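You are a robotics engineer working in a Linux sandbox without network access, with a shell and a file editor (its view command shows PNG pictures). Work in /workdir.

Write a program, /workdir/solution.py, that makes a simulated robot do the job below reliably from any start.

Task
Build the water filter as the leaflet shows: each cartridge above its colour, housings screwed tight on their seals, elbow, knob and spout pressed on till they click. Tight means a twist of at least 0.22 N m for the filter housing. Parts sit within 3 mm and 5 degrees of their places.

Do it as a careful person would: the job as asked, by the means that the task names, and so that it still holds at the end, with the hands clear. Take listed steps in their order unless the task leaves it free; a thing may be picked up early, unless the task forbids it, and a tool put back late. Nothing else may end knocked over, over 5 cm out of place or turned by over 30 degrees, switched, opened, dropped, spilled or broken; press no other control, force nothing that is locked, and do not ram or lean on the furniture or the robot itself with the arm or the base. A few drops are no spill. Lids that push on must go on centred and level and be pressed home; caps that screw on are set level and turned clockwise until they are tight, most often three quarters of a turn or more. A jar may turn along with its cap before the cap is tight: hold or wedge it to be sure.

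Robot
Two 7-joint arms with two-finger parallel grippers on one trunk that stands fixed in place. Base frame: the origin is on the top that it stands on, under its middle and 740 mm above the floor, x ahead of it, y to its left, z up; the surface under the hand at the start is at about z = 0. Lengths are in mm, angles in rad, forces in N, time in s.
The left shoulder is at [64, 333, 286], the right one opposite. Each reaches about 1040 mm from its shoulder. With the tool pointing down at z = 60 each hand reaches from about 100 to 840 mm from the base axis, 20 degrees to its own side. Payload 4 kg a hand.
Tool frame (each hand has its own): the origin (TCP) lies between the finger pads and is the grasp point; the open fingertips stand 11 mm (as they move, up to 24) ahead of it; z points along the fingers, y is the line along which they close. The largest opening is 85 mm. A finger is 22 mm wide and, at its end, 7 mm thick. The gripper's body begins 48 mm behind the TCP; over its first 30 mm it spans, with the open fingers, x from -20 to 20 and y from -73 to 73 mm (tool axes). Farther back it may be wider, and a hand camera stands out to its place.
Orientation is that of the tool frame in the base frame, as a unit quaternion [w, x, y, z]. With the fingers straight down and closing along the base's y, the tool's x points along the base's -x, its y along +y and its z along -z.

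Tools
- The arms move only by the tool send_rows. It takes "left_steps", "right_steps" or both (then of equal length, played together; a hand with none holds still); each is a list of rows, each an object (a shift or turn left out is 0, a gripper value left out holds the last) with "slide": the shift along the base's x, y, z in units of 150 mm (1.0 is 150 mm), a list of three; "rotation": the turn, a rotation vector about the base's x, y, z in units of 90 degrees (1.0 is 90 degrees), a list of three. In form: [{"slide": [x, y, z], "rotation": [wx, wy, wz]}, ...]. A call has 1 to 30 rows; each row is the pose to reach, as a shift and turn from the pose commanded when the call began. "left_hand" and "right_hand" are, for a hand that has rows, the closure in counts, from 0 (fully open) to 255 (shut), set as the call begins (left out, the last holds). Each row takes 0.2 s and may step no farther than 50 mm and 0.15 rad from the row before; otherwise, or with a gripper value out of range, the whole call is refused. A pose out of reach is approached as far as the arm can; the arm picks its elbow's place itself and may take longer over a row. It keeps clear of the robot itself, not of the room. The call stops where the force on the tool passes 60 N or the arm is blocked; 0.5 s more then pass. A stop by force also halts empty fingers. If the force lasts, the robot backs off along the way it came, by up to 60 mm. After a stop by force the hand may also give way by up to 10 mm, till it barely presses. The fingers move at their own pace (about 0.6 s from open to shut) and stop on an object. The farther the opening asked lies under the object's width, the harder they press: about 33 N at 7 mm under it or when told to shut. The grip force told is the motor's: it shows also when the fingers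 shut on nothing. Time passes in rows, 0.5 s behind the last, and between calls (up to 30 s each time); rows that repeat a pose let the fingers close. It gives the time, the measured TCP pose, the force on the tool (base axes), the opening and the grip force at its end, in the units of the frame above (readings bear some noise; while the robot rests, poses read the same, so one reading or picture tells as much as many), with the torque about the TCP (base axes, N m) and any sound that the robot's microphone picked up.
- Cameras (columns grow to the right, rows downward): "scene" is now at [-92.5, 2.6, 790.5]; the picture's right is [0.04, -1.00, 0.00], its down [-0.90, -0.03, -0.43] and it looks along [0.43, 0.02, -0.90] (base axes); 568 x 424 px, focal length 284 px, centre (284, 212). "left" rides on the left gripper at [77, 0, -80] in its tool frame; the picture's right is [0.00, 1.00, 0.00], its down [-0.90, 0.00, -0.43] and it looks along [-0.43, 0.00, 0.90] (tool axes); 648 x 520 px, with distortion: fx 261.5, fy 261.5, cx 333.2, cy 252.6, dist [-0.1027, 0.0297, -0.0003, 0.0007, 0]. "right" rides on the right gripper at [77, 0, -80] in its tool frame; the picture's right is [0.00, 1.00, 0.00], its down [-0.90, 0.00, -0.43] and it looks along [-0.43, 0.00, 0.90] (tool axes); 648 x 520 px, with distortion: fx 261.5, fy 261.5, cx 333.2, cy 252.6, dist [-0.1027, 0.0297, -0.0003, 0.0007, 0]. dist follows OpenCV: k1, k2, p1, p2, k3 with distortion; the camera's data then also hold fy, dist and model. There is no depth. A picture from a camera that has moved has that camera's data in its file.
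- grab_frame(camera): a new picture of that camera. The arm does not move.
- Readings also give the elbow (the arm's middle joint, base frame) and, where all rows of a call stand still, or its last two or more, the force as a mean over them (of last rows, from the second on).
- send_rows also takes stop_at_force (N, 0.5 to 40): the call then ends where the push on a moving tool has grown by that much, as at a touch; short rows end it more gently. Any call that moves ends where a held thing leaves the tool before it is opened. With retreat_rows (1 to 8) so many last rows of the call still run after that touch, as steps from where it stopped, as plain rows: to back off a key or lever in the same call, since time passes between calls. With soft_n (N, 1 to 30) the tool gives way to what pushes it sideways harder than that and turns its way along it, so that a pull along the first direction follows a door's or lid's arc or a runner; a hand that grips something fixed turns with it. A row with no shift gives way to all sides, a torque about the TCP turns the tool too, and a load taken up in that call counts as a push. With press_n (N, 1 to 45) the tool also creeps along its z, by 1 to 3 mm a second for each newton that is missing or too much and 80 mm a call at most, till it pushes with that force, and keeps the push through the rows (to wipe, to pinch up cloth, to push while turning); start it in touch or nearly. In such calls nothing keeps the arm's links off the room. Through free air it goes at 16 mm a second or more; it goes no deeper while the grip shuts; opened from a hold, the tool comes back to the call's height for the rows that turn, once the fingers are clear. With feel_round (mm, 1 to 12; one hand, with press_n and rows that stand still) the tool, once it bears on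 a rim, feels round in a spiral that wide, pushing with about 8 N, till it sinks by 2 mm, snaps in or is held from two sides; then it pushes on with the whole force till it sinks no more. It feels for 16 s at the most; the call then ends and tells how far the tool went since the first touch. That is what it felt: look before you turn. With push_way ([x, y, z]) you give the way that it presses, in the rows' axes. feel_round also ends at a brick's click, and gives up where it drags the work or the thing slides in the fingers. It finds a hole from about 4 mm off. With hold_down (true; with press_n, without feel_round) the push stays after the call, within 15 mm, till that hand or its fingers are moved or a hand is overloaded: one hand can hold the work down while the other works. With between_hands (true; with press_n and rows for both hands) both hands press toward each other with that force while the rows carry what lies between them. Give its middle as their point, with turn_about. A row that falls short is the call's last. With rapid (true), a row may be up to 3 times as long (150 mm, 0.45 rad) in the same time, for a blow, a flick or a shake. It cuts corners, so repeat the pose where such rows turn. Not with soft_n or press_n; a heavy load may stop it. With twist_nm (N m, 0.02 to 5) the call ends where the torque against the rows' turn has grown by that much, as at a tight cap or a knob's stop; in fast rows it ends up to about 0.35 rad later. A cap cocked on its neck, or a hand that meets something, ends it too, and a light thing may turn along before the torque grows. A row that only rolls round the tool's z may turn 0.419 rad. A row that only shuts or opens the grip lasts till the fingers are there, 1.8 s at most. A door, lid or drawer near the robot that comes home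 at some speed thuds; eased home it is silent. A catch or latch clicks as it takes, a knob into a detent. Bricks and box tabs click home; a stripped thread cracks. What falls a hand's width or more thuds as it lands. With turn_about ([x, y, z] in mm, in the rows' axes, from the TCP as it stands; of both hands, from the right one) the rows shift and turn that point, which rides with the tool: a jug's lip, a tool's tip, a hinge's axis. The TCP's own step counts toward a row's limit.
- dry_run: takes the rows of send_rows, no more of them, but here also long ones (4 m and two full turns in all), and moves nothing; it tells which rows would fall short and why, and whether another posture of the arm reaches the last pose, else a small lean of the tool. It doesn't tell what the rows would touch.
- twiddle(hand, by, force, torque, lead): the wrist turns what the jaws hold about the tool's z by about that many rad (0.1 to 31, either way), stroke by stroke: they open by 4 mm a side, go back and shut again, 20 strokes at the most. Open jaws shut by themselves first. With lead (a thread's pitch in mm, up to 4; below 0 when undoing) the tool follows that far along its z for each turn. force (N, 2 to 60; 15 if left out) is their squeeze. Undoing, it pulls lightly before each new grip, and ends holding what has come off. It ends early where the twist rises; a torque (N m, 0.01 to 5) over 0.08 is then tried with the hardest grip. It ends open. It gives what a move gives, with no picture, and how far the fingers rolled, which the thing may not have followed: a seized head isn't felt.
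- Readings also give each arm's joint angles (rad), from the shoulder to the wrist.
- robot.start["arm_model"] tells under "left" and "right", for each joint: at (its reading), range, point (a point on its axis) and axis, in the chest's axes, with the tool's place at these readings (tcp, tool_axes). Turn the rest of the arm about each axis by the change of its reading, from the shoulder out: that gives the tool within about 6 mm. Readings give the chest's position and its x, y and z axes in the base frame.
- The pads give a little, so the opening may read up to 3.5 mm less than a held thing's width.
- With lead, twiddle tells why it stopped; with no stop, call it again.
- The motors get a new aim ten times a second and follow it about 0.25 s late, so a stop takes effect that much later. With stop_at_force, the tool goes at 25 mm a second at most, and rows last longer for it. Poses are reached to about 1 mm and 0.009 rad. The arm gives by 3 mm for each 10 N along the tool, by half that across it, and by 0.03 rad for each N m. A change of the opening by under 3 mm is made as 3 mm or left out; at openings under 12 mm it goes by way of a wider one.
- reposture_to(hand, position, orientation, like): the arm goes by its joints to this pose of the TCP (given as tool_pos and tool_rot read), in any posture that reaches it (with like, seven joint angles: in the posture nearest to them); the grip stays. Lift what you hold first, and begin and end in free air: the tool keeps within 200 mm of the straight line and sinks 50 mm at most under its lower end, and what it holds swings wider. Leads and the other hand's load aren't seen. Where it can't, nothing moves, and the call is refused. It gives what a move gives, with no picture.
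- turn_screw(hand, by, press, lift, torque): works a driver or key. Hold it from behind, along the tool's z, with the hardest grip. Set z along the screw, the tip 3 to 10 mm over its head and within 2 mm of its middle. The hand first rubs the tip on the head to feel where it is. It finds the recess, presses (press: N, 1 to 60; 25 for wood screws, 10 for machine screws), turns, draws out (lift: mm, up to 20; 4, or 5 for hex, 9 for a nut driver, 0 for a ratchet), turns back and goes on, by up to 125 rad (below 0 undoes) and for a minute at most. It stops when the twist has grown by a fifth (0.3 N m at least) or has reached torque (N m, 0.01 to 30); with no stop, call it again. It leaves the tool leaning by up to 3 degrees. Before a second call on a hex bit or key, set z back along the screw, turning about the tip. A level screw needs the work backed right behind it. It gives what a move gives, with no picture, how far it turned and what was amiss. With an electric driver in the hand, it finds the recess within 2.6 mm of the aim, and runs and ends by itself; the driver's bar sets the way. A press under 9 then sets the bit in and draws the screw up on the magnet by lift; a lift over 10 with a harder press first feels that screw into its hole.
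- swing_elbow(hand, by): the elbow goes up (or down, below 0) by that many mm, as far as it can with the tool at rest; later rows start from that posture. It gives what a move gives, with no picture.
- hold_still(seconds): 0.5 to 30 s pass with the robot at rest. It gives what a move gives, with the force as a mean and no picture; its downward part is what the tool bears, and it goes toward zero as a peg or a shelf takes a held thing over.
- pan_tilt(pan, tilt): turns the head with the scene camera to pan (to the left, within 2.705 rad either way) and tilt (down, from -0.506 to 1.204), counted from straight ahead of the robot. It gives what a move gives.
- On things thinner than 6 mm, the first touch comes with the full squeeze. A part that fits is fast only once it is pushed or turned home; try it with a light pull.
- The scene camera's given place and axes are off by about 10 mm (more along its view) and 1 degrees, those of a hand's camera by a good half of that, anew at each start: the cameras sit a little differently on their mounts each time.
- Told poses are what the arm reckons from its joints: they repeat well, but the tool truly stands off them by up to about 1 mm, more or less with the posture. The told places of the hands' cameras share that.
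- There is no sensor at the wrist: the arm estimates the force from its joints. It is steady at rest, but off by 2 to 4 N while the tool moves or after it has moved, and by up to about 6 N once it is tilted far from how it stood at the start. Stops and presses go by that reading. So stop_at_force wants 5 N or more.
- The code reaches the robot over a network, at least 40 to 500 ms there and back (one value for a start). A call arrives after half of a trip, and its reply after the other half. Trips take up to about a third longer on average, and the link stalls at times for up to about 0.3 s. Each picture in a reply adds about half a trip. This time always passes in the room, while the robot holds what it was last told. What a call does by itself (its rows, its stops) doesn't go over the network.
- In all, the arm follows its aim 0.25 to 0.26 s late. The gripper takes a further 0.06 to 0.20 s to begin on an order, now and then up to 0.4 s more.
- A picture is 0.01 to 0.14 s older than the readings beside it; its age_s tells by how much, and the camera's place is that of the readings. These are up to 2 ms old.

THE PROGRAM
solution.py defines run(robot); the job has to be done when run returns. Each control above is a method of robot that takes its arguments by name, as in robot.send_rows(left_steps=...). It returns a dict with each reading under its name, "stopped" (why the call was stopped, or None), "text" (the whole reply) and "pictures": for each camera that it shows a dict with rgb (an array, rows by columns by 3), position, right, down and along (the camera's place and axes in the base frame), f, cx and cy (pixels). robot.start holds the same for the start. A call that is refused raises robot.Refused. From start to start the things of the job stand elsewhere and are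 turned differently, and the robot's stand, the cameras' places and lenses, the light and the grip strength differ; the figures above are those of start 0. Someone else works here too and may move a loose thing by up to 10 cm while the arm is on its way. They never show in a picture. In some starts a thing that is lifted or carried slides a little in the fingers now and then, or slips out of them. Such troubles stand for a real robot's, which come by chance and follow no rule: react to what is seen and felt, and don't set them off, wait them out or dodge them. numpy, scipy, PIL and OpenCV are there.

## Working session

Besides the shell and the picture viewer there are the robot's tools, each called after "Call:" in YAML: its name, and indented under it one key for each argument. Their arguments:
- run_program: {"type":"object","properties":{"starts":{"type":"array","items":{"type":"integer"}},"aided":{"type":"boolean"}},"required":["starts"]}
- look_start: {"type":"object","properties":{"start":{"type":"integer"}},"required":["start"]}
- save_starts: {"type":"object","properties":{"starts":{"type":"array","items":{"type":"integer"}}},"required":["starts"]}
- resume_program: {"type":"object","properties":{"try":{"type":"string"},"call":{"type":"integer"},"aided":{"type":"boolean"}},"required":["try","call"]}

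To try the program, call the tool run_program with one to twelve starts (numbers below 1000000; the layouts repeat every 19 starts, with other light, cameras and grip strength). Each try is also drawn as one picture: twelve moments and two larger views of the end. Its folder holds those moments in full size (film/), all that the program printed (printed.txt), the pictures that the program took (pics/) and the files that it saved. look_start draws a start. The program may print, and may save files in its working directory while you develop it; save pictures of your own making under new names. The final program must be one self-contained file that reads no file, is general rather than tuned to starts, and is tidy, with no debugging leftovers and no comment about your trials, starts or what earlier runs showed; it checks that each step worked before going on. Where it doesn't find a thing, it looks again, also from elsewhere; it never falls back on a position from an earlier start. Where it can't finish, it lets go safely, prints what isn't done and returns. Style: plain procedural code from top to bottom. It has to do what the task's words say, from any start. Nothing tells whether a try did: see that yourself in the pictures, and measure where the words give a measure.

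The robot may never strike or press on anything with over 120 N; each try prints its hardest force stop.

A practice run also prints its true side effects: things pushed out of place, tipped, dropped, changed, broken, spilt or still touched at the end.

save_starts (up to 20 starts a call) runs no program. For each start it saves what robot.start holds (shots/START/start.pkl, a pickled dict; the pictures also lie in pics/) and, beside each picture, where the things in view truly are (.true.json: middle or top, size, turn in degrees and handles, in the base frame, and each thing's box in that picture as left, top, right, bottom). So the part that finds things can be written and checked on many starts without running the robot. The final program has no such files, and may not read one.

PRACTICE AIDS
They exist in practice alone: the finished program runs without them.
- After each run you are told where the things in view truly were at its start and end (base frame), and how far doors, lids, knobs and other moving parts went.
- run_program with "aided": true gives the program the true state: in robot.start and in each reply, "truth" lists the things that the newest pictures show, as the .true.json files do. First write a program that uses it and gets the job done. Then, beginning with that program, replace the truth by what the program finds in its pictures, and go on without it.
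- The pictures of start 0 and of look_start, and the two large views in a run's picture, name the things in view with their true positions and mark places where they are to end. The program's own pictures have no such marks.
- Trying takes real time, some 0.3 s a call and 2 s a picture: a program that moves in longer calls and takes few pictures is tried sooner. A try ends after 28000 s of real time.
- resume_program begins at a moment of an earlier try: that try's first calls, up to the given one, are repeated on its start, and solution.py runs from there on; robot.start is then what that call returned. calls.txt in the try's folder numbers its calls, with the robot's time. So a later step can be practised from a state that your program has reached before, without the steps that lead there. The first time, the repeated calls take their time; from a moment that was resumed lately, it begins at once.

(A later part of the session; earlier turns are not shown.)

```bash
cd /workdir/dev; wc -l src/*.py; cat mk.sh; cat /tmp/bash_jobs.1000/41d6c9dbda52/stdout | tail -30; cat /tmp/bash_jobs.1000/41d6c9dbda52/stderr | tail
```

```text
  168 src/10_shapes.py
  405 src/20_arms.py
   98 src/30_pictures.py
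  200 src/32_fit.py
  232 src/34_find.py
  228 src/36_survey.py
  218 src/40_plan.py
  456 src/50_job.py
 2005 total
#!/bin/bash
# mk.sh -> dev build with notes;  mk.sh final -> clean build;  mk.sh X -> dev build + dev/X.py
cd /workdir
if [ "$1" = final ]; then cat dev/src/*.py | grep -v '  #dev$' > solution.py; else cat dev/src/*.py dev/dbg.py > solution.py; [ -n "$1" ] && cat dev/$1.py >> solution.py; fi
python -c "import ast;ast.parse(open('solution.py').read())"

real	9m55.500s
user	9m36.329s
sys	0m12.574s
```

```bash
cd /workdir/dev; cat src/50_job.py
```

```text
# ---------------------------------------------------------------- handling parts

DOWN = [0, 0, -1]
ENTRY = {"seal": 8, "cartridge": 16, "housing": 6, "knob": 12, "elbow": 14, "spout": 14}  # a part meets its place this high


def refind(hand, thing):
    """Measures a part from where the hand is; gives up the approach if it or a neighbour has been moved."""
    view = look(hand)
    moved = [other for other in S.things if other.kind in TAKES and other.pose is not None and other.seat is None
             and other is not thing and seems_gone(other, view)]
    if not confirm(thing, [view]):
        moved.append(thing)
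    for other in moved:
        lose(other)
    if moved:
        raise Setback(f"the {moved[0].name} is not where it was")


def pick_up(thing, pick):
    hand, grip = pick.hand, pick.grip
    S.hand = hand
    set_width(hand, pick.opening)
    travel(hand, pick.joints, back(thing.pose @ pick.hold, 50))
    for distance in (25, 0):
        refind(hand, thing)
        tool = back(thing.pose @ pick.hold, distance)
        if glide(hand, tool, 6, stop_at_force=25)["stopped"] and np.linalg.norm(tool_pose(hand)[:3, 3] - tool[:3, 3]) > 3:
            lose(thing)
            raise Setback(f"the hand met something on its way to the {thing.name}")
    if thing.kind == "seal" and abs(pick.hold[2, 1]) < 0.1:  # the fingertips go down till they just touch what the seal lies on
        glide(hand, back(tool, -2), 1)
        send(hand, [(max(tool_pose(hand)[2, 3] - back(tool, -2)[2, 3], 0) * UP, np.zeros(3))])
    set_width(hand, 0)
    if abs(width_of(hand) - grip.width - 1) > 4:
        set_width(hand, pick.opening)
        lose(thing)
        raise Setback(f"the {thing.name} was not gripped as meant")
    view, tool = look(hand), tool_pose(hand)
    thing.pose, thing.width = tool @ inverse(pick.hold), width_of(hand)
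    if thing.kind != "seal":  # a seal centres itself between the pads
        confirm(thing, [view], 1)
    thing.in_hand, thing.pose, thing.fallen, S.held[hand] = inverse(tool) @ thing.pose, None, False, thing
    thing.looks = thing.in_hand if thing.kind == "seal" else fit_held(hand, view, thing.in_hand)[0]
    note("looks", thing, tool @ thing.looks, 0)  #dev
    glide(hand, shift(z=50) @ tool, 8)


def fit_held(hand, view, start, slide=(0, 0, 0)):
    """Fits the held part's pose in the tool's frame, from a start that is slid and swung between the pads."""
    thing, tool = S.held[hand], tool_pose(hand)
    pinch = shift(z=tip_reach(thing.width) - 8)
    start = pinch @ twist([slide[0], 0, slide[1], 0, slide[2], 0]) @ inverse(pinch) @ start
    spread = [1, 0.4, 1, 3, 5, 3] if thing.kind == "spout" else [1, 0.3, 1, 0.7, 5, 0.7]
    pose, share = fit([view], thing, tool @ start, spread, (8, 6, 4, 3, 2, 2), tool @ pinch)
    return inverse(tool) @ pose, share


def measure_seal(hand, view):
    """Looks how a held seal has swung about the place where it is pinched."""
    seal, tool = S.held[hand], tool_pose(hand)
    pinch = tool @ shift(z=tip_reach(7) - 2.5)
    fits = [fit([view], seal, pinch @ turn("x", swing) @ inverse(pinch) @ tool @ seal.looks, [0.3, 0.3, 0.4, 6, 3, 2],
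                (6, 4, 3, 2, 2), pinch) for swing in (0, -8, 8)]
    pose, share = max(fits, key=lambda pair: pair[1])
    note("held prior", seal, tool @ seal.looks, 0)  #dev
    note("held fit", seal, pose, share)  #dev
    if share > 0.6:
        seal.in_hand, view.held = inverse(tool) @ pose, [(seal, pose)]


def measure_held(hand, view):
    """Looks whether the part has slid or swung between the fingers since it was gripped, and allows for that."""
    thing, tool = S.held[hand], tool_pose(hand)
    if thing.kind == "seal":
        return measure_seal(hand, view)
    unmoved = fit([view], thing, tool @ thing.looks, np.full(6, 0.01), (2,))[1]
    fits = []
    for slide in product((0, -6, 6), (0, -6, 6), (0, -14, 14)):
        if max([unmoved] + [share for _, share in fits]) < 0.7:
            fits.append(fit_held(hand, view, thing.looks, slide))
    looks, share = max(fits, key=lambda pair: pair[1], default=(None, 0))
    note(f"held {len(fits)} prior", thing, tool @ thing.in_hand, unmoved)  #dev
    if share > max(unmoved + 0.15, 0.35):
        thing.in_hand, thing.looks = looks @ inverse(thing.looks) @ thing.in_hand, looks
        view.held = [(thing, tool @ looks)]
        note("SLID", thing, tool @ thing.in_hand, share)  #dev


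def carry(hand, targets, costs, support, tries=2):
    """Takes the held part over the best of the targets, lines it up just above it, and gives that target."""
    thing = S.held[hand]
    measure_held(hand, look(hand))
    put = choose_put(hand, thing, thing.in_hand, thing.width, targets, costs)
    if not put:
        raise Setback(f"the {thing.name} cannot be put down as it is held")
    target = put.target
    travel(hand, put.joints, shift(z=RISE[thing.kind]) @ target @ inverse(thing.in_hand))
    if support is None and thing.kind not in ROUND and target[2, 2] > 0.9:
        support = S.board
    low = ENTRY[thing.kind] * (support is not None) + 4
    for height in (low + 4, low):
        view = look(hand)
        measure_held(hand, view)
        if support:
            before = support.pose
            seen = confirm(support, [view], 0.7, 0.3)
            if not seen and not (tries and relocate(support)):
                raise Setback(f"the {support.name} is not where it was")
            target = support.pose @ inverse(before) @ target
            if not seen:
                return carry(hand, [target], np.zeros(1), support, tries - 1)
        tool = target @ inverse(thing.in_hand)
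        glide(hand, shift(z=max(tool_pose(hand)[2, 3] - tool[2, 3], height)) @ tool)
        glide(hand, shift(z=height) @ tool, 8)
    return target, support


def height_over(hand, target):
    return (tool_pose(hand) @ S.held[hand].in_hand)[2, 3] - target[2, 3]


def press(hand, force, **options):
    """Presses straight down, and tells whether something clicked."""
    return "snap" in str(send(hand, stand_still(8), press_n=force, push_way=DOWN, **options).get("heard"))


def lower(hand, target, into_hole):
    """Sets the held part down, feeling for the hole if it meets a rim. Tells whether it clicked."""
    thing = S.held[hand]
    clicked = "snap" in str(glide(hand, shift(z=-1) @ target @ inverse(thing.in_hand), 1.5, stop_at_force=8).get("heard"))
    if height_over(hand, target) > 3:
        clicked |= press(hand, 10, feel_round=5) if into_hole else press(hand, 6)
    if height_over(hand, target) > 4:
        measure_held(hand, look(hand))
    if height_over(hand, target) > 4:
        raise Setback(f"the {thing.name} does not go down into its place")
    return clicked


def let_go(hand, pose, spare=10):
    thing, S.held[hand] = S.held[hand], None
    thing.pose = pose
    set_width(hand, thing.width + spare)


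def draw_back(hand):
    glide(hand, back(tool_pose(hand), 50), 10)


def set_aside(hand, targets, costs):
    """Leaves the held part at one of these resting places."""
    thing = S.held[hand]
    target, support = carry(hand, targets, costs, None)
    lower(hand, target, support is not None)
    let_go(hand, shift(z=-target[2, 3]) @ target if thing.kind == "seal" else target)
    draw_back(hand)
    refind(hand, thing)


def get_clear():
    """After a setback: takes the working hand out of what it was in, and sets down what it holds."""
    hand = S.hand
    thing, tool = S.held[hand], tool_pose(hand)
    if thing:
        if tool[2, 3] < 250:
            glide(hand, shift(z=RISE[thing.kind]) @ tool, 8)
        set_aside(hand, *resting_places(thing, tool @ thing.in_hand))
    elif tool[2, 3] < 200:
        draw_back(hand)


def give_up():
    """Leaves the hands empty; a part that finds no resting place is set down on what is under it."""
    try:
        get_clear()
    except Setback:
        hand = S.hand
        if S.held[hand]:
            glide(hand, shift(z=-tool_pose(hand)[2, 3]) @ tool_pose(hand), 5, stop_at_force=8)
            let_go(hand, None)
        draw_back(hand)


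# ---------------------------------------------------------------- seating parts

def seal_as_it_lies(hand, seal):
    """How a seal is seen round its neck, flat on the deck or hung askew on the rim, and the share of its outline that fits."""
    view = look(hand)
    confirm(S.base, [view], 1)
    fits = [fit([view], seal, seal.pose, [0.7, 0.7, 0.3, 0.3, 0.3, 0.1], (4, 3, 2, 2))]
    for angle, (out, up, tilt) in product(range(0, 360, 45), ((0, 10, 14), (-3, 13.5, 24))):
        hung = seal.pose @ turn("z", angle) @ shift(out, 0, up) @ turn("y", -tilt) @ shift(z=-2.7)
        fits.append(fit([view], seal, hung, [1, 1, 2, 6, 6, 0.1], (4, 3, 2, 2)))
    note(f"flat {fits[0][1]:.2f}", seal, *max(fits, key=lambda pair: pair[1]))  #dev
    return max(fits, key=lambda pair: pair[1])


def pat(hand, seal, angle):
    """Presses a seal's high side, which lies in that direction, down to the rim, then outward and on down the neck."""
    ways = list(product((0, 180), (0, -15, 15)))
    tools = [shift(*seal.pose[:3, 3] + 45 * UP) @ turn("z", angle + 90 + flip) @ turn("y", 180 - tilt) @ shift(z=-tip_reach(38))
             for flip, tilt in ways]
    set_width(hand, 38)
    if go_to_one_of(hand, tools, [abs(tilt) / 3 for _, tilt in ways], 5):
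        above = tool_pose(hand)
        glide(hand, shift(z=-28) @ above, 2.5, stop_at_force=10)
        set_width(hand, 46)
        glide(hand, shift(z=-39) @ above, 2, stop_at_force=10)
        glide(hand, shift(z=25) @ above, 10)


def seat_seal(hand, seal, target):
    """Hooks the seal's far side over the neck, draws it snug, levels it and lets it drop. If it hangs askew, pats it down."""
    level = hooked(target, seal.in_hand, 0, 0)
    near_side = (level @ seal.in_hand)[2, 3] + 2.5
    last_tilt = np.clip(1.35 * (near_side - NECK_TOP + 2.5), 0, 10)  # keeps the far side under the rim
    note(f"VAR lean {np.degrees(np.arcsin(abs(seal.looks[1, 2]))):.0f} near {near_side:.1f} tilt {last_tilt:.1f}")  #dev
    for tilt, beyond, height, step in ((14, 4.5, 8, 8), (14, 4.5, 0, 2), (14, -1.5, 0, 1), (last_tilt, -3, 0, 0.5)):
        glide(hand, shift(z=height) @ hooked(target, seal.in_hand, tilt, beyond), step)
    let_go(hand, shift(z=DECK - target[2, 3]) @ target, 7)
    seal.seat = inverse(S.base.pose) @ seal.pose
    glide(hand, shift(z=65) @ level, 8)
    for pats_left in range(4, -1, -1):
        pose, share = seal_as_it_lies(hand, seal)
        if share > 0.6 and middle_of("seal", pose)[2] < DECK + 7:
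            return
        if share < 0.4 or not pats_left:
            break
        pat(hand, seal, heading(-pose[:3, 2]))
    lose(seal)
    raise Setback("the seal does not lie flat round its neck")


def seat_cartridge(hand, cartridge, target):
    lower(hand, target, True)
    press(hand, 8)
    let_go(hand, target)
    draw_back(hand)


def roll(hand, angle):
    tool = tool_pose(hand)
    send(hand, [(np.zeros(3), tool[:3, 2] * angle * k / 8) for k in range(1, 9)])


def seat_housing(hand, housing, target):
    """Sets the housing level on the thread and turns it clockwise till it is tight, which takes two turns."""
    lower(hand, target, True)
    let_go(hand, target)
    grips = [target @ grip.tool for grip in grips_of("housing")[0]]
    glide(hand, min(grips, key=lambda tool: angle_between(tool[:3, 0], tool_pose(hand)[:3, 0])))
    rolled = 0
    for _ in range(4):
        reply = call("twiddle", hand=hand, by=16, force=30, torque=0.35, lead=3)
        rolled += reply["fingers rolled"]
        if "torque asked for" in str(reply["stopped"]) and rolled > 11.5:
            break
        if rolled > 25:
            break
    if not 11.5 < rolled <= 25:
        call("twiddle", hand=hand, by=-min(rolled + 2, 16), force=30, lead=-3)
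        set_width(hand, 70)
        raise Setback("the housing does not come tight")
    housing.pose = shift(z=-6) @ target
    if joints_of(hand)[6] * S.arms[hand].axes[6] @ S.arms[hand].tool[:3, 2] > 2.5:  # the wrist is near its stop
        roll(hand, -0.4)
    set_width(hand, 0)
    roll(hand, 0.2)
    set_width(hand, 70)
    draw_back(hand)


def seat_click(hand, part, target):
    """Presses a part home with the grip; if the fingers slide first, with the fingertips on its shoulder."""
    clicked = lower(hand, target, True) or any(press(hand, force) for force in (16, 22, 28))
    tool = tool_pose(hand)
    let_go(hand, shift(z=-1) @ target)
    draw_back(hand)
    if not clicked:
        if part.kind == "spout":
            tool = shift(z=38) @ target @ inverse(part.in_hand)
            glide(hand, back(tool, 50))
            glide(hand, tool, 8)
            set_width(hand, 13)
        else:
            top = target @ shift(z=SHAPES[part.kind][part.kind == "elbow"].points[:, 2].max())
            set_width(hand, 0)
            glide(hand, shift(*(top[:3, 3] - tool[:3, 3] - (tip_reach(0) + 4) * tool[:3, 2])) @ tool, 8)
        clicked = any(press(hand, force) for force in (20, 30, 40))
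        glide(hand, shift(z=6) @ tool_pose(hand), 3)
        set_width(hand, 35)
        draw_back(hand)
    if not clicked:
        raise Setback(f"the {part.name} did not click")


SEATING = {"seal": seat_seal, "cartridge": seat_cartridge, "housing": seat_housing,
           "knob": seat_click, "elbow": seat_click, "spout": seat_click}


def check_seated(hand, part):
    """Looks, if need be from several sides, whether the part sits in its place on the base, which may have shifted."""
    part.seat, views = inverse(S.base.pose) @ part.pose, [look(hand)]
    if not confirm(S.base, views, 1.5):
        relocate(S.base)
    for again in (False, True):
        views = look_round(*part.pose[:2, 3]) if again else views
        pose, share = fit(views, part, part.pose, [1, 1, 1, 1.5, 1.5, 5], (6, 4, 3, 2, 2))
        note("seated", part, pose, share)  #dev
        if share > 0.35 and np.linalg.norm(middle_of(part.kind, pose) - middle_of(part.kind, part.pose)) < 4:
            return
    lose(part)
    raise Setback(f"the {part.name} is not seen in its place")


def in_the_way(part, goal):
    """Whether a loose part lies where something is to be put."""
    balls = balls_of(part.kind)
    centres = place(part.pose, balls[:, :3]) - goal[:3, 3]
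    return ((np.hypot(centres[:, 0], centres[:, 1]) - balls[:, 3] < 27) & (centres[:, 2] > -25)).any()


def fell_into_place(parts, place_on_base):
    """Whether one of these seals lies flat round the neck already."""
    seat = shift(*place_on_base[:2, 3], DECK)
    for part in parts:
        if part.kind == "seal" and np.linalg.norm(middle_of("seal", part.pose) - middle_of("seal", S.base.pose @ seat)) < 4:
            part.seat, part.pose = seat, S.base.pose @ seat
            return True
    return False


def next_move(parts, goals):
    """The part, of some that are alike, that is easiest to take on to the goals, and its next move.

    Other loose parts are moved first if they are in the way, would get walled in, or leave no room for a grip.
    """
    others = [other for other in S.things if other.kind in TAKES and other.pose is not None and other.seat is None
              and other not in parts]
    for other in others:
        walled_in = parts[0].kind == "cartridge" != other.kind and gets_walled_in(other)
        move = (walled_in or in_the_way(other, goals()[0])) and plan_clearing(other)
        if move:
            return other, move
    options, parts = [], [part for part in parts if in_the_way(part, goals()[0])] or parts
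    for part in sorted(parts, key=lambda part: (part.pose[2, 2] < 0.9, distance_between(part, S.base))):
        if not any(move and move.last for _, move in options):
            options.append((part, plan_next_move(part, goals())))
    for other in sorted(others, key=lambda other: distance_between(other, parts[0])):
        if not any(move for _, move in options) and distance_between(other, parts[0]) < 130:
            options.append((other, plan_clearing(other)))
    options = [(part, move) for part, move in options if move]
    if not options:
        raise Setback(f"no grip found for the {parts[0].name}")
    return min(options, key=lambda option: option[1].cost)


def install(name, place_on_base):
    """Takes one of the loose parts of that name to a place on the base and seats it. Tells whether that worked."""
    parts = [part for part in S.things if part.name == name and part.seat is None]

    def goals():
        goal = S.base.pose @ place_on_base
        return turned_round(goal) if parts[0].kind in ROUND else [goal]

    setbacks, stuck = 0, False
    for _ in range(24):
        S.doubt = 1.5 * max(setbacks - 1, 0)
        try:
            if stuck:
                get_clear()
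            stuck = False
            for part in S.things:
                if part.pose is None and (part in parts or part.last_seen is not None):
                    search(part)
            if fell_into_place(parts, place_on_base):
                return True
            part, move = next_move(parts, goals)
            hand = move.pick.hand
            note(f"move {part.name} {hand} {move.pick.grip.family} open {move.pick.opening} last {move.last} cost {move.cost:.1f}")  #dev
            pick_up(part, move.pick)
            if move.last:
                SEATING[part.kind](hand, part, carry(hand, goals(), np.zeros(len(goals())), S.base)[0])
                check_seated(hand, part)
                return True
            set_aside(hand, move.targets, move.costs)
            parts = [part] if part in parts else parts
        except Setback as why:
            print(f"{name}: {why}")
            note(f"SETBACK {why}")  #dev
            setbacks, stuck = setbacks + 1, True
            if setbacks > 8:
                break
    return False


# ---------------------------------------------------------------- the job

THINGS = [("base", "filter base", ("white",)), ("board", "seal board", ("orange",)),
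          *[("housing", "housing", ("blue", "pale blue"))] * 3,
          *[("cartridge", f"{paint} cartridge", (paint,)) for paint in ("orange", "black", "white")],
          ("knob", "knob", ("red",)), ("elbow", "elbow", ("blue",)), *[("seal", "seal", ("black",))] * 3,
          ("spout", "spout", ("grey",))]


class Thing(SimpleNamespace):
    """A thing on the table. Its pose is None while it is held or lost; its seat is its pose on the base."""
    __eq__ = object.__eq__
    pose = in_hand = looks = width = seat = last_seen = None
    fallen = False


def begin(robot):
    S.robot, S.read, S.dice = robot, dict(robot.start), np.random.default_rng(0)
    S.arms = {hand: learn_arm(robot.start["arm_model"][hand], np.array(robot.start["chest position"])) for hand in HANDS}
    S.tints = {camera: [] for camera in ("scene", *HANDS)}
    S.mounts = {camera: np.zeros(6) for camera in S.tints}
    S.things = [Thing(kind=kind, name=name, paints=paints) for kind, name, paints in THINGS]
    S.base, S.board = S.things[:2]
    S.held, S.hand, S.clutter, S.doubt = dict.fromkeys(HANDS), "left", None, 0


def steps_of_job(colours):
    """The leaflet's steps: each part's name and where it is let down on the base."""
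    return ([("seal", shift(0, y, NECK_TOP + 0.3)) for y in NECKS]
            + [(f"{colour} cartridge", shift(0, y, DECK)) for colour, y in zip(colours, NECKS)]
            + [("housing", shift(0, y, 45)) for y in NECKS]
            + [("knob", shift(*STEM, 39)), ("elbow", shift(*INLET, 37) @ turn("z", 180)),
               ("spout", shift(*OUTLET, 37) @ turn("z", 180))])


def run(robot):
    begin(robot)
    for _ in range(3):
        try:
            find_base_from_head()
            survey()
            steps = steps_of_job(read_bars())
            break
        except Setback as why:
            print("Looking round:", why)
            note(f"SETBACK {why}")  #dev
    else:
        print("Not done: nothing is built")
        return
    while steps and install(*steps[0]):
        steps.pop(0)
    try:
        if steps:
            print("Not done:", ", ".join(name for name, _ in steps))
            give_up()
        for hand in HANDS:
            park(hand)
    except Setback as why:
        print("Could not draw back:", why)
```

```bash
cd /workdir/dev; cat src/10_shapes.py src/20_arms.py
```

```text
"""Builds the water filter: seals, cartridges, housings, knob, elbow and spout, in the leaflet's order.

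Lengths are in mm. A pose is a 4 x 4 matrix. A part's own frame has its origin at the end that goes
down and z up along its axis; x points along the elbow's branch and the spout's hook.
"""
from functools import cache
from itertools import product
from types import SimpleNamespace

import cv2
import numpy as np
from scipy import ndimage
from scipy.spatial.transform import Rotation

HANDS = ("left", "right")
UP = np.array([0.0, 0.0, 1.0])
S = SimpleNamespace()  # what the robot knows in the current run


class Setback(Exception):
    """A step that did not work and may be tried again."""


# ---------------------------------------------------------------- poses

def shift(x=0.0, y=0.0, z=0.0):
    pose = np.eye(4)
    pose[:3, 3] = x, y, z
    return pose


def turn(axis, degrees):
    pose = np.eye(4)
    pose[:3, :3] = Rotation.from_euler(axis, degrees, degrees=True).as_matrix()
    return pose


def twist(six):
    """The pose for a shift and a rotation vector, the latter in hundredths of a radian."""
    pose = shift(*six[:3])
    pose[:3, :3] = cv2.Rodrigues(np.asarray(six[3:6], float) / 100)[0]
    return pose


def inverse(pose):
    return np.linalg.inv(pose)


def place(pose, points):
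    return points @ np.swapaxes(pose[..., :3, :3], -1, -2) + pose[..., None, :3, 3]


def unit(vector):
    return vector / (np.linalg.norm(vector, axis=-1, keepdims=True) + 1e-12)


def frame_along(origin, axis):
    """A frame with z along the axis and x level."""
    z = unit(np.asarray(axis, float))
    x = unit(np.cross(UP, z)) if abs(z[2]) < 0.999 else unit(np.array([1.0, 0, 0]) - z[0] * z)
    pose = shift(*origin)
    pose[:3, :3] = np.c_[x, np.cross(z, x), z]
    return pose


def heading(vector):
    return np.degrees(np.arctan2(vector[1], vector[0]))


def angle_between(a, b):
    return np.degrees(np.arccos(np.clip(unit(a) @ unit(b), -1, 1)))


# ---------------------------------------------------------------- shapes

def turned(profile, pose=np.eye(4), sides=40):
    """A convex piece turned from (radius, height) pairs: its hull points and a cylinder round it."""
    a = np.arange(sides) * 2 * np.pi / sides
    points = np.vstack([np.c_[r * np.cos(a), r * np.sin(a), np.full(sides, z)] for r, z in profile])
    radius, (low, high) = max(r for r, _ in profile), (profile[0][1], profile[-1][1])
    return SimpleNamespace(points=place(pose, points), pose=pose @ shift(z=(low + high) / 2),
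                           half=np.array([radius, (high - low) / 2]), link=False)


def rod(a, b, radius, sides=20):
    a, b = np.array(a, float), np.array(b, float)
    return turned([(radius, 0), (radius, np.linalg.norm(b - a))], frame_along(a, b - a), sides)


def rim(x, y, z, radius):
    return turned([(radius, 0)], shift(x, y, z))


def block(low, high, pose=np.eye(4), rounded=0.0):
    corners = np.stack(np.meshgrid(*zip(low, high)), -1).reshape(-1, 3).astype(float)
    middle = corners.mean(0)
    if rounded:
        ball = unit(np.stack(np.meshgrid(*[(0, 1, 2.4)] * 3), -1).reshape(-1, 3)[1:])
        corners = np.vstack([corner + np.sign(corner - middle) * (ball - 1) * rounded for corner in corners])
    return SimpleNamespace(points=place(pose, corners), pose=pose @ shift(*middle), half=np.subtract(high, low) / 2, link=False)


def chain(points, radius):
    """Rods from point to point, whose ends show no edges."""
    links = [rod(a, b, radius, 16) for a, b in zip(points, points[1:])]
    for link in links:
        link.link = True
    return links


ROUND = ("seal", "cartridge", "housing", "knob")
HOOK = [(26 - 26 * np.cos(a), 0, 99.5 + 26 * np.sin(a)) for a in np.linspace(0, np.pi, 9)]
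LOOP = [(25 * np.cos(a), 25 * np.sin(a), 2.7) for a in np.linspace(0, 2 * np.pi, 21)]
SHAPES = {
    "seal": chain(LOOP, 2.8),
    "cartridge": [turned([(16.5, 0), (16.5, 6)]), turned([(16, 6), (16, 74)]), turned([(16.5, 74), (16.5, 80)])],
    "housing": [turned([(27.2, 0), (27.2, 17.5)]), turned([(24.7, 17.5), (24.7, 80.5), (22.5, 87.8), (18.5, 91.5)])],
    "knob": [turned([(13.1, 0), (13.1, 21.8), (11.5, 23)])],
    "elbow": [turned([(4, 0), (4.7, 1), (4.7, 13.4)], sides=20), turned([(8.6, 13.4), (8.6, 39.5), (6.9, 41.3)]),
              rod((0, 0, 31.8), (25.7, 0, 31.8), 6.5)],
    "spout": [turned([(3.8, 0), (4.5, 1), (4.5, 14)], sides=20), turned([(11.4, 14), (11.4, 41), (5, 45)]),
              *chain([(0, 0, 45), *HOOK, (52, 0, 87.5)], 4.4)],
}

# The base's frame lies on the table under its middle: x to the back, y towards the inlet.
DECK, NECK_TOP = 34.0, 50.0
NECKS = (85.0, 0.0, -85.0)
INLET, STEM, OUTLET = (0.0, 143.0), (-24.0, -143.0), (24.0, -145.0)
SHAPES["base"] = [block((-44.3, -164.3, 3), (44.3, 164.3, DECK), rounded=2.2),
                  *[rod((0, y, DECK), (0, y, NECK_TOP), 21.4, 40) for y in NECKS],
                  *[rod((*spot, DECK), (*spot, NECK_TOP), 11.7, 40) for spot in (INLET, OUTLET)],
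                  rod((*STEM, 37), (*STEM, NECK_TOP), 3.4)]

# The seal board has two rails under each seal, and at each end a socket that a stem can stand in.
STANDS, STAND_TOP, RAIL_TOP, STEM_LENGTH = (150.0, -150.0), 24.0, 16.0, 13.0
SHAPES["board"] = [block((-33.3, -169.4, 0), (33.3, 169.4, 8.5)),
                   *[rod((0, y, 8.5), (0, y, STAND_TOP), 12.8, 40) for y in STANDS],
                   *[block((x - 2.4, y - 30, 8.5), (x + 2.4, y + 30, RAIL_TOP)) for x in (-10.2, 10.2) for y in NECKS]]

# The rims of holes, which show in pictures besides the outlines.
RIMS = {
    "base": [rim(*INLET, NECK_TOP, 5.6), rim(*OUTLET, NECK_TOP, 6.5), *[rim(0, y, NECK_TOP, 17.9) for y in NECKS]],
    "board": [rim(0, y, STAND_TOP, 5.4) for y in STANDS],
    "cartridge": [rim(0, 0, z, 5) for z in (1.5, 78.5)],
}


def depth_field(piece, pose, points):
    """The signed distance of the points from a piece of a thing that has this pose."""
    own = pose @ piece.pose
    local = (points - own[:3, 3]) @ own[:3, :3]
    if len(piece.half) == 2:
        local = np.stack([np.hypot(local[..., 0], local[..., 1]), local[..., 2]], -1)
    out = np.abs(local) - piece.half
    return np.linalg.norm(np.maximum(out, 0), axis=-1) + np.minimum(out.max(-1), 0)


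def balls_of(kind):
    """Spheres (x, y, z, radius) that roughly fill a part."""
    balls = []
    for piece in SHAPES[kind]:
        radius, half = piece.half
        reach = max(half - 0.6 * radius, 0)
        for z in np.linspace(-reach, reach, int(2 * reach / radius) + 2):
            balls.append([*place(piece.pose, np.array([[0, 0, z]]))[0], radius])
    return np.array(balls)


# ---------------------------------------------------------------- the arms

OPEN = 85.0
TRUNK = [rod((0, 0, 0), (0, 0, 90), 50), block((-100, -27, 86), (73, 27, 110)),
         rod((0, 0, 100), (-110, 0, 760), 32), rod((-110, 0, 700), (-110, 0, 900), 100),
         *[rod((60, y, 0), (60, y, 330), 54) for y in (330, -330)]]
BESIDE = {hand: [rod((60, y, 250), (60, y, 1000), 72)] for hand, y in zip(HANDS, (-330, 330))}  # the other arm, parked


def tip_reach(width):
    """How far the fingertips stand ahead of the tool's origin at an opening."""
    return np.sqrt(57.15 ** 2 - (width / 2 - 4.9) ** 2) - 32


def finger_balls(width):
    """Spheres in the tool's frame that fill both fingers with their links."""
    y, z = width / 2, tip_reach(width)
    one = [(x, y + t, z, 0) for x in (-11, 11) for t in (0, 7)]
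    one += [(x, y + 3.5, z - d, 3.5) for x in (-7.5, 0, 7.5) for d in (3.5, 12, 22, 33)]
    one += [(0, y + 8, z - d, 7) for d in (12, 22, 32)]
    one += [(x, y + t, z - d, 9) for x in (-7, 7) for t, d in ((9, 44), (24, 50))]
    one += [(x, (y + 24) * (1 - k) + 60 * k, (z - 50) * (1 - k) - 82 * k, 10) for x in (-6, 6) for k in (0.5, 1)]
    one += [(x, (y + 9) / 2 + 6, (z - 44) / 2 - 38, 9) for x in (-11, 11)]
    one = np.array(one)
    return np.vstack([one, one * [1, -1, 1, 1]])


HAND_BALLS = np.array([(0, y, -64, 17) for y in (-16, 0, 16)] + [(0, y, -86, 21) for y in (-25, 25)]
                      + [(0, 0, z, 41) for z in (-120, -155, -190, -225, -260)]
                      + [(-43, y, z, 17) for y in (-7, 7) for z in (-93, -106)]
                      + [(80, 0, -97, 26), (50, 0, -112, 12)] + [(60, y, -153, 21) for y in (-28, 0, 28)], float)


def hand_balls(width):
    return np.vstack([finger_balls(width), HAND_BALLS])


def learn_arm(model, chest):
    axes = unit(np.array(model["axis"], float))
    cross = np.array([np.cross(np.eye(3), axis) for axis in axes])
    tool = shift(*(np.array(model["tcp"]) + chest))
    tool[:3, :3] = Rotation.from_matrix(np.array(model["tool_axes"]).T).as_matrix()
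    return SimpleNamespace(at=np.array(model["at"]), axes=axes, cross=cross, tool=tool,
                           points=np.array(model["point"]) + chest, limits=np.array(model["range"]))


def forward(hand, joints):
    """Tool poses, joint places and joint axes for rows of joint angles."""
    arm = S.arms[hand]
    change = np.atleast_2d(joints) - arm.at
    pose = np.tile(np.eye(4), (len(change), 1, 1))
    points, axes = [], []
    for i, (k, point) in enumerate(zip(arm.cross, arm.points)):
        points.append(pose[:, :3, :3] @ point + pose[:, :3, 3])
        axes.append(pose[:, :3, :3] @ arm.axes[i])
        a = change[:, i, None, None]
        step = np.eye(3) + np.sin(a) * k + (1 - np.cos(a)) * (k @ k)
        pose[:, :3, :3] = pose[:, :3, :3] @ step
        pose[:, :3, 3] = points[-1] - pose[:, :3, :3] @ point
    return pose @ arm.tool, np.stack(points, 1), np.stack(axes, 1)


def converge(hand, joints, goals, rounds):
    """Moves rows of joint angles the least way to the goal poses; also gives what is left, in mm."""
    for k in range(rounds + 1):
        tool, points, axes = forward(hand, joints)
        spin = 0.5 * np.cross(tool[:, :3, :3], goals[..., :3, :3], axis=-2).sum(-1)
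        error = np.c_[(goals[..., :3, 3] - tool[:, :3, 3]) / 1000, spin]
        if k == rounds:
            return joints, np.linalg.norm(error, axis=1) * 1000
        jac = np.concatenate([np.cross(axes, tool[:, None, :3, 3] - points) / 1000, axes], 2)
        gain = np.linalg.solve(np.swapaxes(jac, 1, 2) @ jac + 1e-5 * np.eye(6), error[..., None])
        joints = joints + np.clip((jac @ gain)[..., 0], -0.3, 0.3)


def zyz_angles(rot):
    """Both sets of z-y-z angles of rotation matrices."""
    first = np.stack([np.arctan2(rot[..., 1, 2], rot[..., 0, 2]), np.arccos(np.clip(rot[..., 2, 2], -1, 1)),
                      np.arctan2(rot[..., 2, 1], -rot[..., 2, 0])], -1)
    second = np.stack([first[..., 0] + np.pi, -first[..., 1], first[..., 2] + np.pi], -1)
    return first, second


def postures(hand, goals):
    """Joint angles that reach the goal poses with the elbow swung to several places, and their goals' numbers."""
    tool, points, axes = (v[0] for v in forward(hand, np.zeros(7)))
    shoulder = np.r_[points[0, :2], points[1, 2]]
    upper, fore, reach = np.diff([points[1, 2], points[3, 2], points[5, 2], tool[2, 3]])
    swings = np.radians([0, -20, 20, -40, 40, -62, 62, -85, 85])
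    index, swing = np.repeat(np.arange(len(goals)), len(swings)), np.tile(swings, len(goals))[:, None]
    span = goals[index, :3, 3] - reach * goals[index, :3, 2] - shoulder
    far = np.linalg.norm(span, axis=1, keepdims=True)
    keep = (far[:, 0] > 235) & (far[:, 0] < upper + fore - 8)
    index, swing, far, along = index[keep], swing[keep], far[keep], unit(span[keep])
    side = unit(np.cross(UP, along))
    out = np.cross(along, side) * np.cos(swing) + side * np.sin(swing)
    cos = (upper ** 2 + far ** 2 - fore ** 2) / (2 * upper * far)
    z3, y3 = cos * along + np.sqrt(1 - cos ** 2) * out, np.cross(out, along)
    z4 = unit(far * along - upper * z3)
    bend = np.arccos((z3 * z4).sum(1, keepdims=True))
    wrist = np.stack([np.cross(y3, z4), y3, z4], 1) @ goals[index, :3, :3] @ tool[:3, :3].T
    rows = np.vstack([np.c_[a, bend, b] for a in zyz_angles(np.stack([np.cross(y3, z3), y3, z3], 2))
                      for b in zyz_angles(wrist)])
    rows = (rows * np.sign(axes.sum(1)) + np.pi) % (2 * np.pi) - np.pi
    index = np.tile(index, 4)
    keep = joint_room(hand, rows) > -0.05
    if not keep.any():
        return rows[keep], index[keep]
    rows, left = converge(hand, rows[keep], goals[index[keep]], 4)
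    return rows[left < 1], index[keep][left < 1]


def joint_room(hand, joints):
    """How far the nearest joint is from its stop, in rad; the elbow needs less of that than the others."""
    limits = S.arms[hand].limits
    return (np.minimum(joints - limits[:, 0], limits[:, 1] - joints) * [1, 1, 1, 2.5, 1, 1, 1]).min(-1)


def arm_balls(points, axes):
    """Centres and radii of spheres that fill the upper arm and the forearm."""
    k = np.array([0.3, 0.5, 0.7, 0.88])[:, None]
    shoulder, elbow, wrist = points[:, 1, None], points[:, 3, None], points[:, 5, None]
    sides = np.array([-1.0, 1.0])[:, None]
    centres = [shoulder + k * (elbow - shoulder), elbow + 28 * sides * axes[:, 3, None],
               elbow + k * (wrist - elbow), wrist + 20 * sides * axes[:, 5, None]]
    return np.concatenate(centres, 1), np.array([54] * 4 + [52] * 2 + [50, 46, 44, 44] + [42] * 2, float)


def other_hand(hand):
    return HANDS[1 - HANDS.index(hand)]


def tool_pose(hand):
    w, x, y, z = S.read[hand + "_tool_rot"]
    pose = shift(*S.read[hand + "_tool_pos"])
    pose[:3, :3] = Rotation.from_quat([x, y, z, w]).as_matrix()
    return pose


def joints_of(hand):
    return np.array(S.read[hand + "_joint angles"])


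def width_of(hand):
    return S.read[hand + "_grip_width"]


# ---------------------------------------------------------------- keeping clear

FAR = 40.0  # gaps wider than this are all the same
CEILING = 1150.0  # a lamp hangs over the table


def gap_to_pieces(pieces, pose, centres, radii, gap):
    """Lowers the spheres' gaps to their distances from the pieces."""
    corners = place(pose, np.vstack([piece.points for piece in pieces]))
    reach = (radii + FAR)[:, None]
    near = np.flatnonzero(((centres > corners.min(0) - reach) & (centres < corners.max(0) + reach)).all(1))
    if len(near):
        for piece in pieces:
            gap[near] = np.minimum(gap[near], depth_field(piece, pose, centres[near]) - radii[near])


def room_gap(centres, radii, skip=None, table=True):
    """The least gap, for each row of spheres, to the table, the room and all things but the skipped one."""
    shape = centres.shape[:-1]
    centres, radii = centres.reshape(-1, 3), np.broadcast_to(radii, shape).ravel()
    gap = np.minimum(FAR, np.minimum(S.wall - centres[:, 1], CEILING - centres[:, 2]) - radii)
    if table:
        gap = np.minimum(gap, centres[:, 2] - radii)
    if S.furniture:
        gap_to_pieces(S.furniture, np.eye(4), centres, radii, gap)
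    if S.clutter is not None:
        cells = ((centres - S.clutter.origin) / S.clutter.cell).T
        near = np.flatnonzero(((cells >= 0) & (cells <= np.array(S.clutter.field.shape)[:, None] - 1)).all(0))
        gap[near] = np.minimum(gap[near], ndimage.map_coordinates(S.clutter.field, cells[:, near], order=1) - radii[near])
    for thing in S.things:
        if thing is not skip and thing.pose is not None:
            gap_to_pieces(SHAPES[thing.kind], thing.pose, centres, radii, gap)
    return gap.reshape(shape).min(-1)


def trunk_gap(centres, radii, limbs=()):
    """The least gap, for each row of spheres, to the trunk, the arms' feet and these limbs."""
    shape = centres.shape[:-1]
    centres, radii = centres.reshape(-1, 3), np.broadcast_to(radii, shape).ravel()
    gap = np.full(len(radii), FAR)
    for piece in (*TRUNK, *limbs):
        gap_to_pieces([piece], np.eye(4), centres, radii, gap)
    return gap.reshape(shape).min(-1)


def limbs_of(hand):
    """Rods that cover an arm as it stands now."""
    tool, points, _ = (v[0] for v in forward(hand, joints_of(hand)))
    ends = [*points[[1, 3, 5]], tool[:3, 3]]
    return ([rod(a, b, radius, 6) for a, b, radius in zip(ends, ends[1:], (70, 70, 100))]
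            + [rod(point - 70 * UP, point + 70 * UP, 70, 6) for point in ends[:3]])


def limb_gap(hand, joints, others):
    """The least gap of the arm's links, and of the hand to its own upper arm."""
    tool, points, axes = forward(hand, joints)
    centres, radii = arm_balls(points, axes)
    grip = place(tool, HAND_BALLS[:, :3])
    own = np.linalg.norm(grip[:, :, None] - centres[:, None, :4], axis=-1) - HAND_BALLS[:, 3, None] - radii[:4]
    return np.minimum.reduce([room_gap(centres, radii), trunk_gap(centres[:, 1:], radii[1:], others), own.min((1, 2))])


def hand_gap(tools, balls, others):
    centres = place(tools, balls[:, :3])
    return np.minimum(room_gap(centres, balls[:, 3]), trunk_gap(centres, balls[:, 3], others))


def carried_balls(hand):
    """Spheres in the tool's frame for the hand as it is now, with what it holds."""
    balls, held = hand_balls(width_of(hand)), S.held[hand]
    if held:
        own = balls_of(held.kind)
        balls = np.vstack([balls, np.c_[place(held.in_hand, own[:, :3]), own[:, 3]]])
    return balls


def rank_ways(hand, ways, costs):
    """Of several ways, each a list of tool poses to pass in straight lines, those that the arm can take, the best first.

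    Each comes as its total cost, its number and the joint angles at its first pose.
    """
    if not len(ways):
        return []
    ways = np.array(ways)
    rows, index = postures(hand, ways[:, 0])
    now, room, gap, bent = rows, joint_room(hand, rows), np.full(len(rows), FAR), np.abs(rows[:, 5])
    for leg in range(ways.shape[1]):
        for k in (1 / 3, 2 / 3, 1) if leg and len(rows) else ():
            now, left = converge(hand, now, ways[index, leg - 1] * (1 - k) + ways[index, leg] * k, 2)
            room = np.minimum(room, np.where(left < 2, joint_room(hand, now), -1))
            bent = np.minimum(bent, np.abs(now[:, 5]))
        keep = room > 0.1
        if keep.any():
            gap[keep] = np.minimum(gap[keep], limb_gap(hand, now[keep], BESIDE[hand]))
        rows, now, index, room, gap, bent = (v[keep & (gap > 8)] for v in (rows, now, index, room, gap, bent))
    costs = costs + S.doubt * S.dice.random(len(ways))  # after setbacks, other ways get their chance
    score = (costs[index] + 6 * np.maximum(0.45 - room, 0) + 0.08 * np.maximum(30 - gap, 0)
             + 5 * np.maximum(0.4 - bent, 0) + 1.5 * np.maximum(0.7 - now[:, 3], 0)
             + 0.25 * np.linalg.norm(rows - joints_of(hand), axis=1) + 0.5 * np.abs(rows[:, 1]))
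    order = np.argsort(score)
    return [(score[k], index[k], rows[k]) for k in order[np.sort(np.unique(index[order], return_index=True)[1])]]


# ---------------------------------------------------------------- moving

def call(name, **arguments):
    reply = getattr(S.robot, name)(**arguments)
    S.read.update({key: value for key, value in reply.items() if key != "pictures"})
    note_call(name, arguments, reply)  #dev
    for hand, thing in S.held.items():
        if thing and width_of(hand) < thing.width - 4:
            S.held[hand], thing.last_seen = None, tool_pose(hand)[:2, 3]
            raise Setback(f"the {thing.name} slipped out of the fingers")
    return reply


def send(hand, rows, width=None, **options):
    """Sends rows of (shift in mm, rotation vector in rad), with an opening in mm."""
    options[hand + "_steps"] = [{"slide": [float(v) / 150 for v in slide], "rotation": [float(v) * 2 / np.pi for v in spin]}
                                for slide, spin in rows]
    if width is not None:
        options[hand + "_hand"] = int(np.clip(round((OPEN + 0.2 - width) * 3), 0, 255))
    return call("send_rows", **options)


def stand_still(count):
    return [(np.zeros(3), np.zeros(3))] * count


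def glide(hand, goal, step=20.0, **options):
    """Moves the tool in a straight line."""
    now = tool_pose(hand)
    slide, spin = goal[:3, 3] - now[:3, 3], Rotation.from_matrix(goal[:3, :3] @ now[:3, :3].T).as_rotvec()
    count = int(np.clip(np.ceil(max(np.linalg.norm(slide) / step, np.linalg.norm(spin) / 0.1)), 1, 30))
    return send(hand, [(slide * k / count, spin * k / count) for k in range(1, count + 1)], **options)


def set_width(hand, width):
    return send(hand, stand_still(1), width)


def leg_gap(hand, start, end, balls, others):
    """The gaps along a straight way in joint space."""
    count = int(np.abs(end - start).max() / 0.04) + 2
    rows = np.linspace(start, end, count)
    return np.minimum(limb_gap(hand, rows, others), hand_gap(forward(hand, rows)[0], balls, others))


def find_route(hand, start, end):
    """Joint angles to pass between two postures so that nothing is touched, by growing a tree of paths from each."""
    balls, others, limits = carried_balls(hand), limbs_of(other_hand(hand)), S.arms[hand].limits
    ends = [leg_gap(hand, q, q, balls, others)[0] for q in (start, end)]

    def advance(a, b):
        gaps = leg_gap(hand, a, b, balls, others)
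        rows = np.linspace(a, b, len(gaps))
        need = [gap - 2 + 20 * np.abs(rows - q).max(1) for gap, q in zip(ends, (start, end))]
        blocked = np.flatnonzero(gaps < np.minimum.reduce([*need, np.full(len(gaps), 20.0)]))
        return rows[max(blocked[0] - 3, 0)] if len(blocked) else b

    def free(a, b):
        return advance(a, b) is b

    def shortened(path):
        if len(path) < 2:
            return []
        k = next((k for k in range(len(path) - 1, 1, -1) if free(path[0], path[k])), 1)
        return [path[k]] + shortened(path[k:])

    if free(start, end):
        return [end]
    trees = [[[start]], [[end]]]
    for tree, q in zip(trees, (start, end)):
        pose = forward(hand, q)[0]
        for rise in ((0, 0, 70), (0, -30, 140), (-40, -60, 220)):
            via = converge(hand, q[None], shift(*rise) @ pose, 6)[0][0]
            if joint_room(hand, via) > 0.05 and free(tree[-1][-1], via):
                tree.append(tree[-1] + [via])
    for a, b in sorted(product(*trees), key=lambda pair: len(pair[0]) + len(pair[1]))[1:]:
        if free(a[-1], b[-1]):
            return a[1:] + b[::-1]
    for attempt in range(400):
        mix = S.dice.random(7)
        via = start * mix + end * (1 - mix) + S.dice.normal(0, 0.2 + attempt / 200, 7)
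        via = np.clip(via, limits[:, 0] + 0.1, limits[:, 1] - 0.1)
        for tree in trees[::(-1) ** attempt]:
            goal, nearest = via, min(tree, key=lambda path: np.linalg.norm(path[-1] - via))
            via = advance(nearest[-1], goal)
            tree.append(nearest + [via])
        if via is goal:
            return shortened(trees[0][-1] + trees[1][-1][-2::-1])
    raise Setback(f"no clear way for the {hand} arm")


def hop(hand, joints, pose):
    x, y, z, w = Rotation.from_matrix(pose[:3, :3]).as_quat()
    for _ in range(3):
        try:
            reply = call("reposture_to", hand=hand, position=[float(v) for v in pose[:3, 3]],
                         orientation=[float(v) for v in (w, x, y, z)], like=[float(v) for v in joints])
        except S.robot.Refused:
            continue
        if reply["stopped"]:
            raise Setback(reply["stopped"])
        return
    raise Setback(f"the {hand} arm does not take the posture asked")


def swing_to(hand, joints, pose=None):
    """Goes straight through joint space, in hops so short that the arm has no cause to stray from that line."""
    now = joints_of(hand)
    rows = np.linspace(now, joints, int(np.linalg.norm(joints - now) / 0.36) + 2)[1:]
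    poses = forward(hand, rows)[0]
    if pose is not None:
        poses[-1] = pose
    for row, goal in zip(rows, poses):
        hop(hand, row, goal)


def follow_route(hand, joints, pose=None):
    route = find_route(hand, joints_of(hand), joints)
    for via in route[:-1]:
        swing_to(hand, via)
    swing_to(hand, joints, pose)


def park(hand):
    """Raises an arm upright, out of the other arm's way and out of the head's view."""
    now, limits = joints_of(hand), S.arms[hand].limits
    if forward(hand, now)[1][0, 5, 2] > 930:
        return
    steps = np.linspace(-2.4, 2.4, 9)
    rows = np.array([[now[0] + a, 0.04 * np.sign(now[1]), now[2] + b, 0.6, now[4] + c, bend, now[6]]
                     for a in steps for b in steps[2:-2] for c in steps[2:-2] for bend in (-1.3, 1.3)])
    rows = np.clip(rows, limits[:, 0] + 0.2, limits[:, 1] - 0.2)
    others, (tools, points, _) = limbs_of(other_hand(hand)), forward(hand, rows)
    gap = np.minimum(limb_gap(hand, rows, others), hand_gap(tools, carried_balls(hand), others))
    x, y, z = tools[:, :3, 3].T
    astray = np.maximum([200 - x, 60 - points[:, 5, 0], 100 - y * (0.5 if hand == "left" else -0.5), 900 - z], 0).sum(0)
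    follow_route(hand, rows[np.argmin(np.linalg.norm(rows - now, axis=1) + 0.3 * (FAR - gap) + 0.02 * astray)])


def travel(hand, joints, pose):
    park(other_hand(hand))
    follow_route(hand, joints, pose)


def go_to_one_of(hand, poses, costs, margin=15):
    """Takes the tool to the best of some poses that is clear, and tells whether there was one."""
    poses = np.array(poses)
    gaps = hand_gap(poses, carried_balls(hand), BESIDE[hand])
    poses, costs = poses[gaps > margin], (costs + 0.03 * (FAR - gaps))[gaps > margin]
    for _, index, joints in rank_ways(hand, poses[:, None], costs):
        travel(hand, joints, poses[index])
        return True
    return False
```

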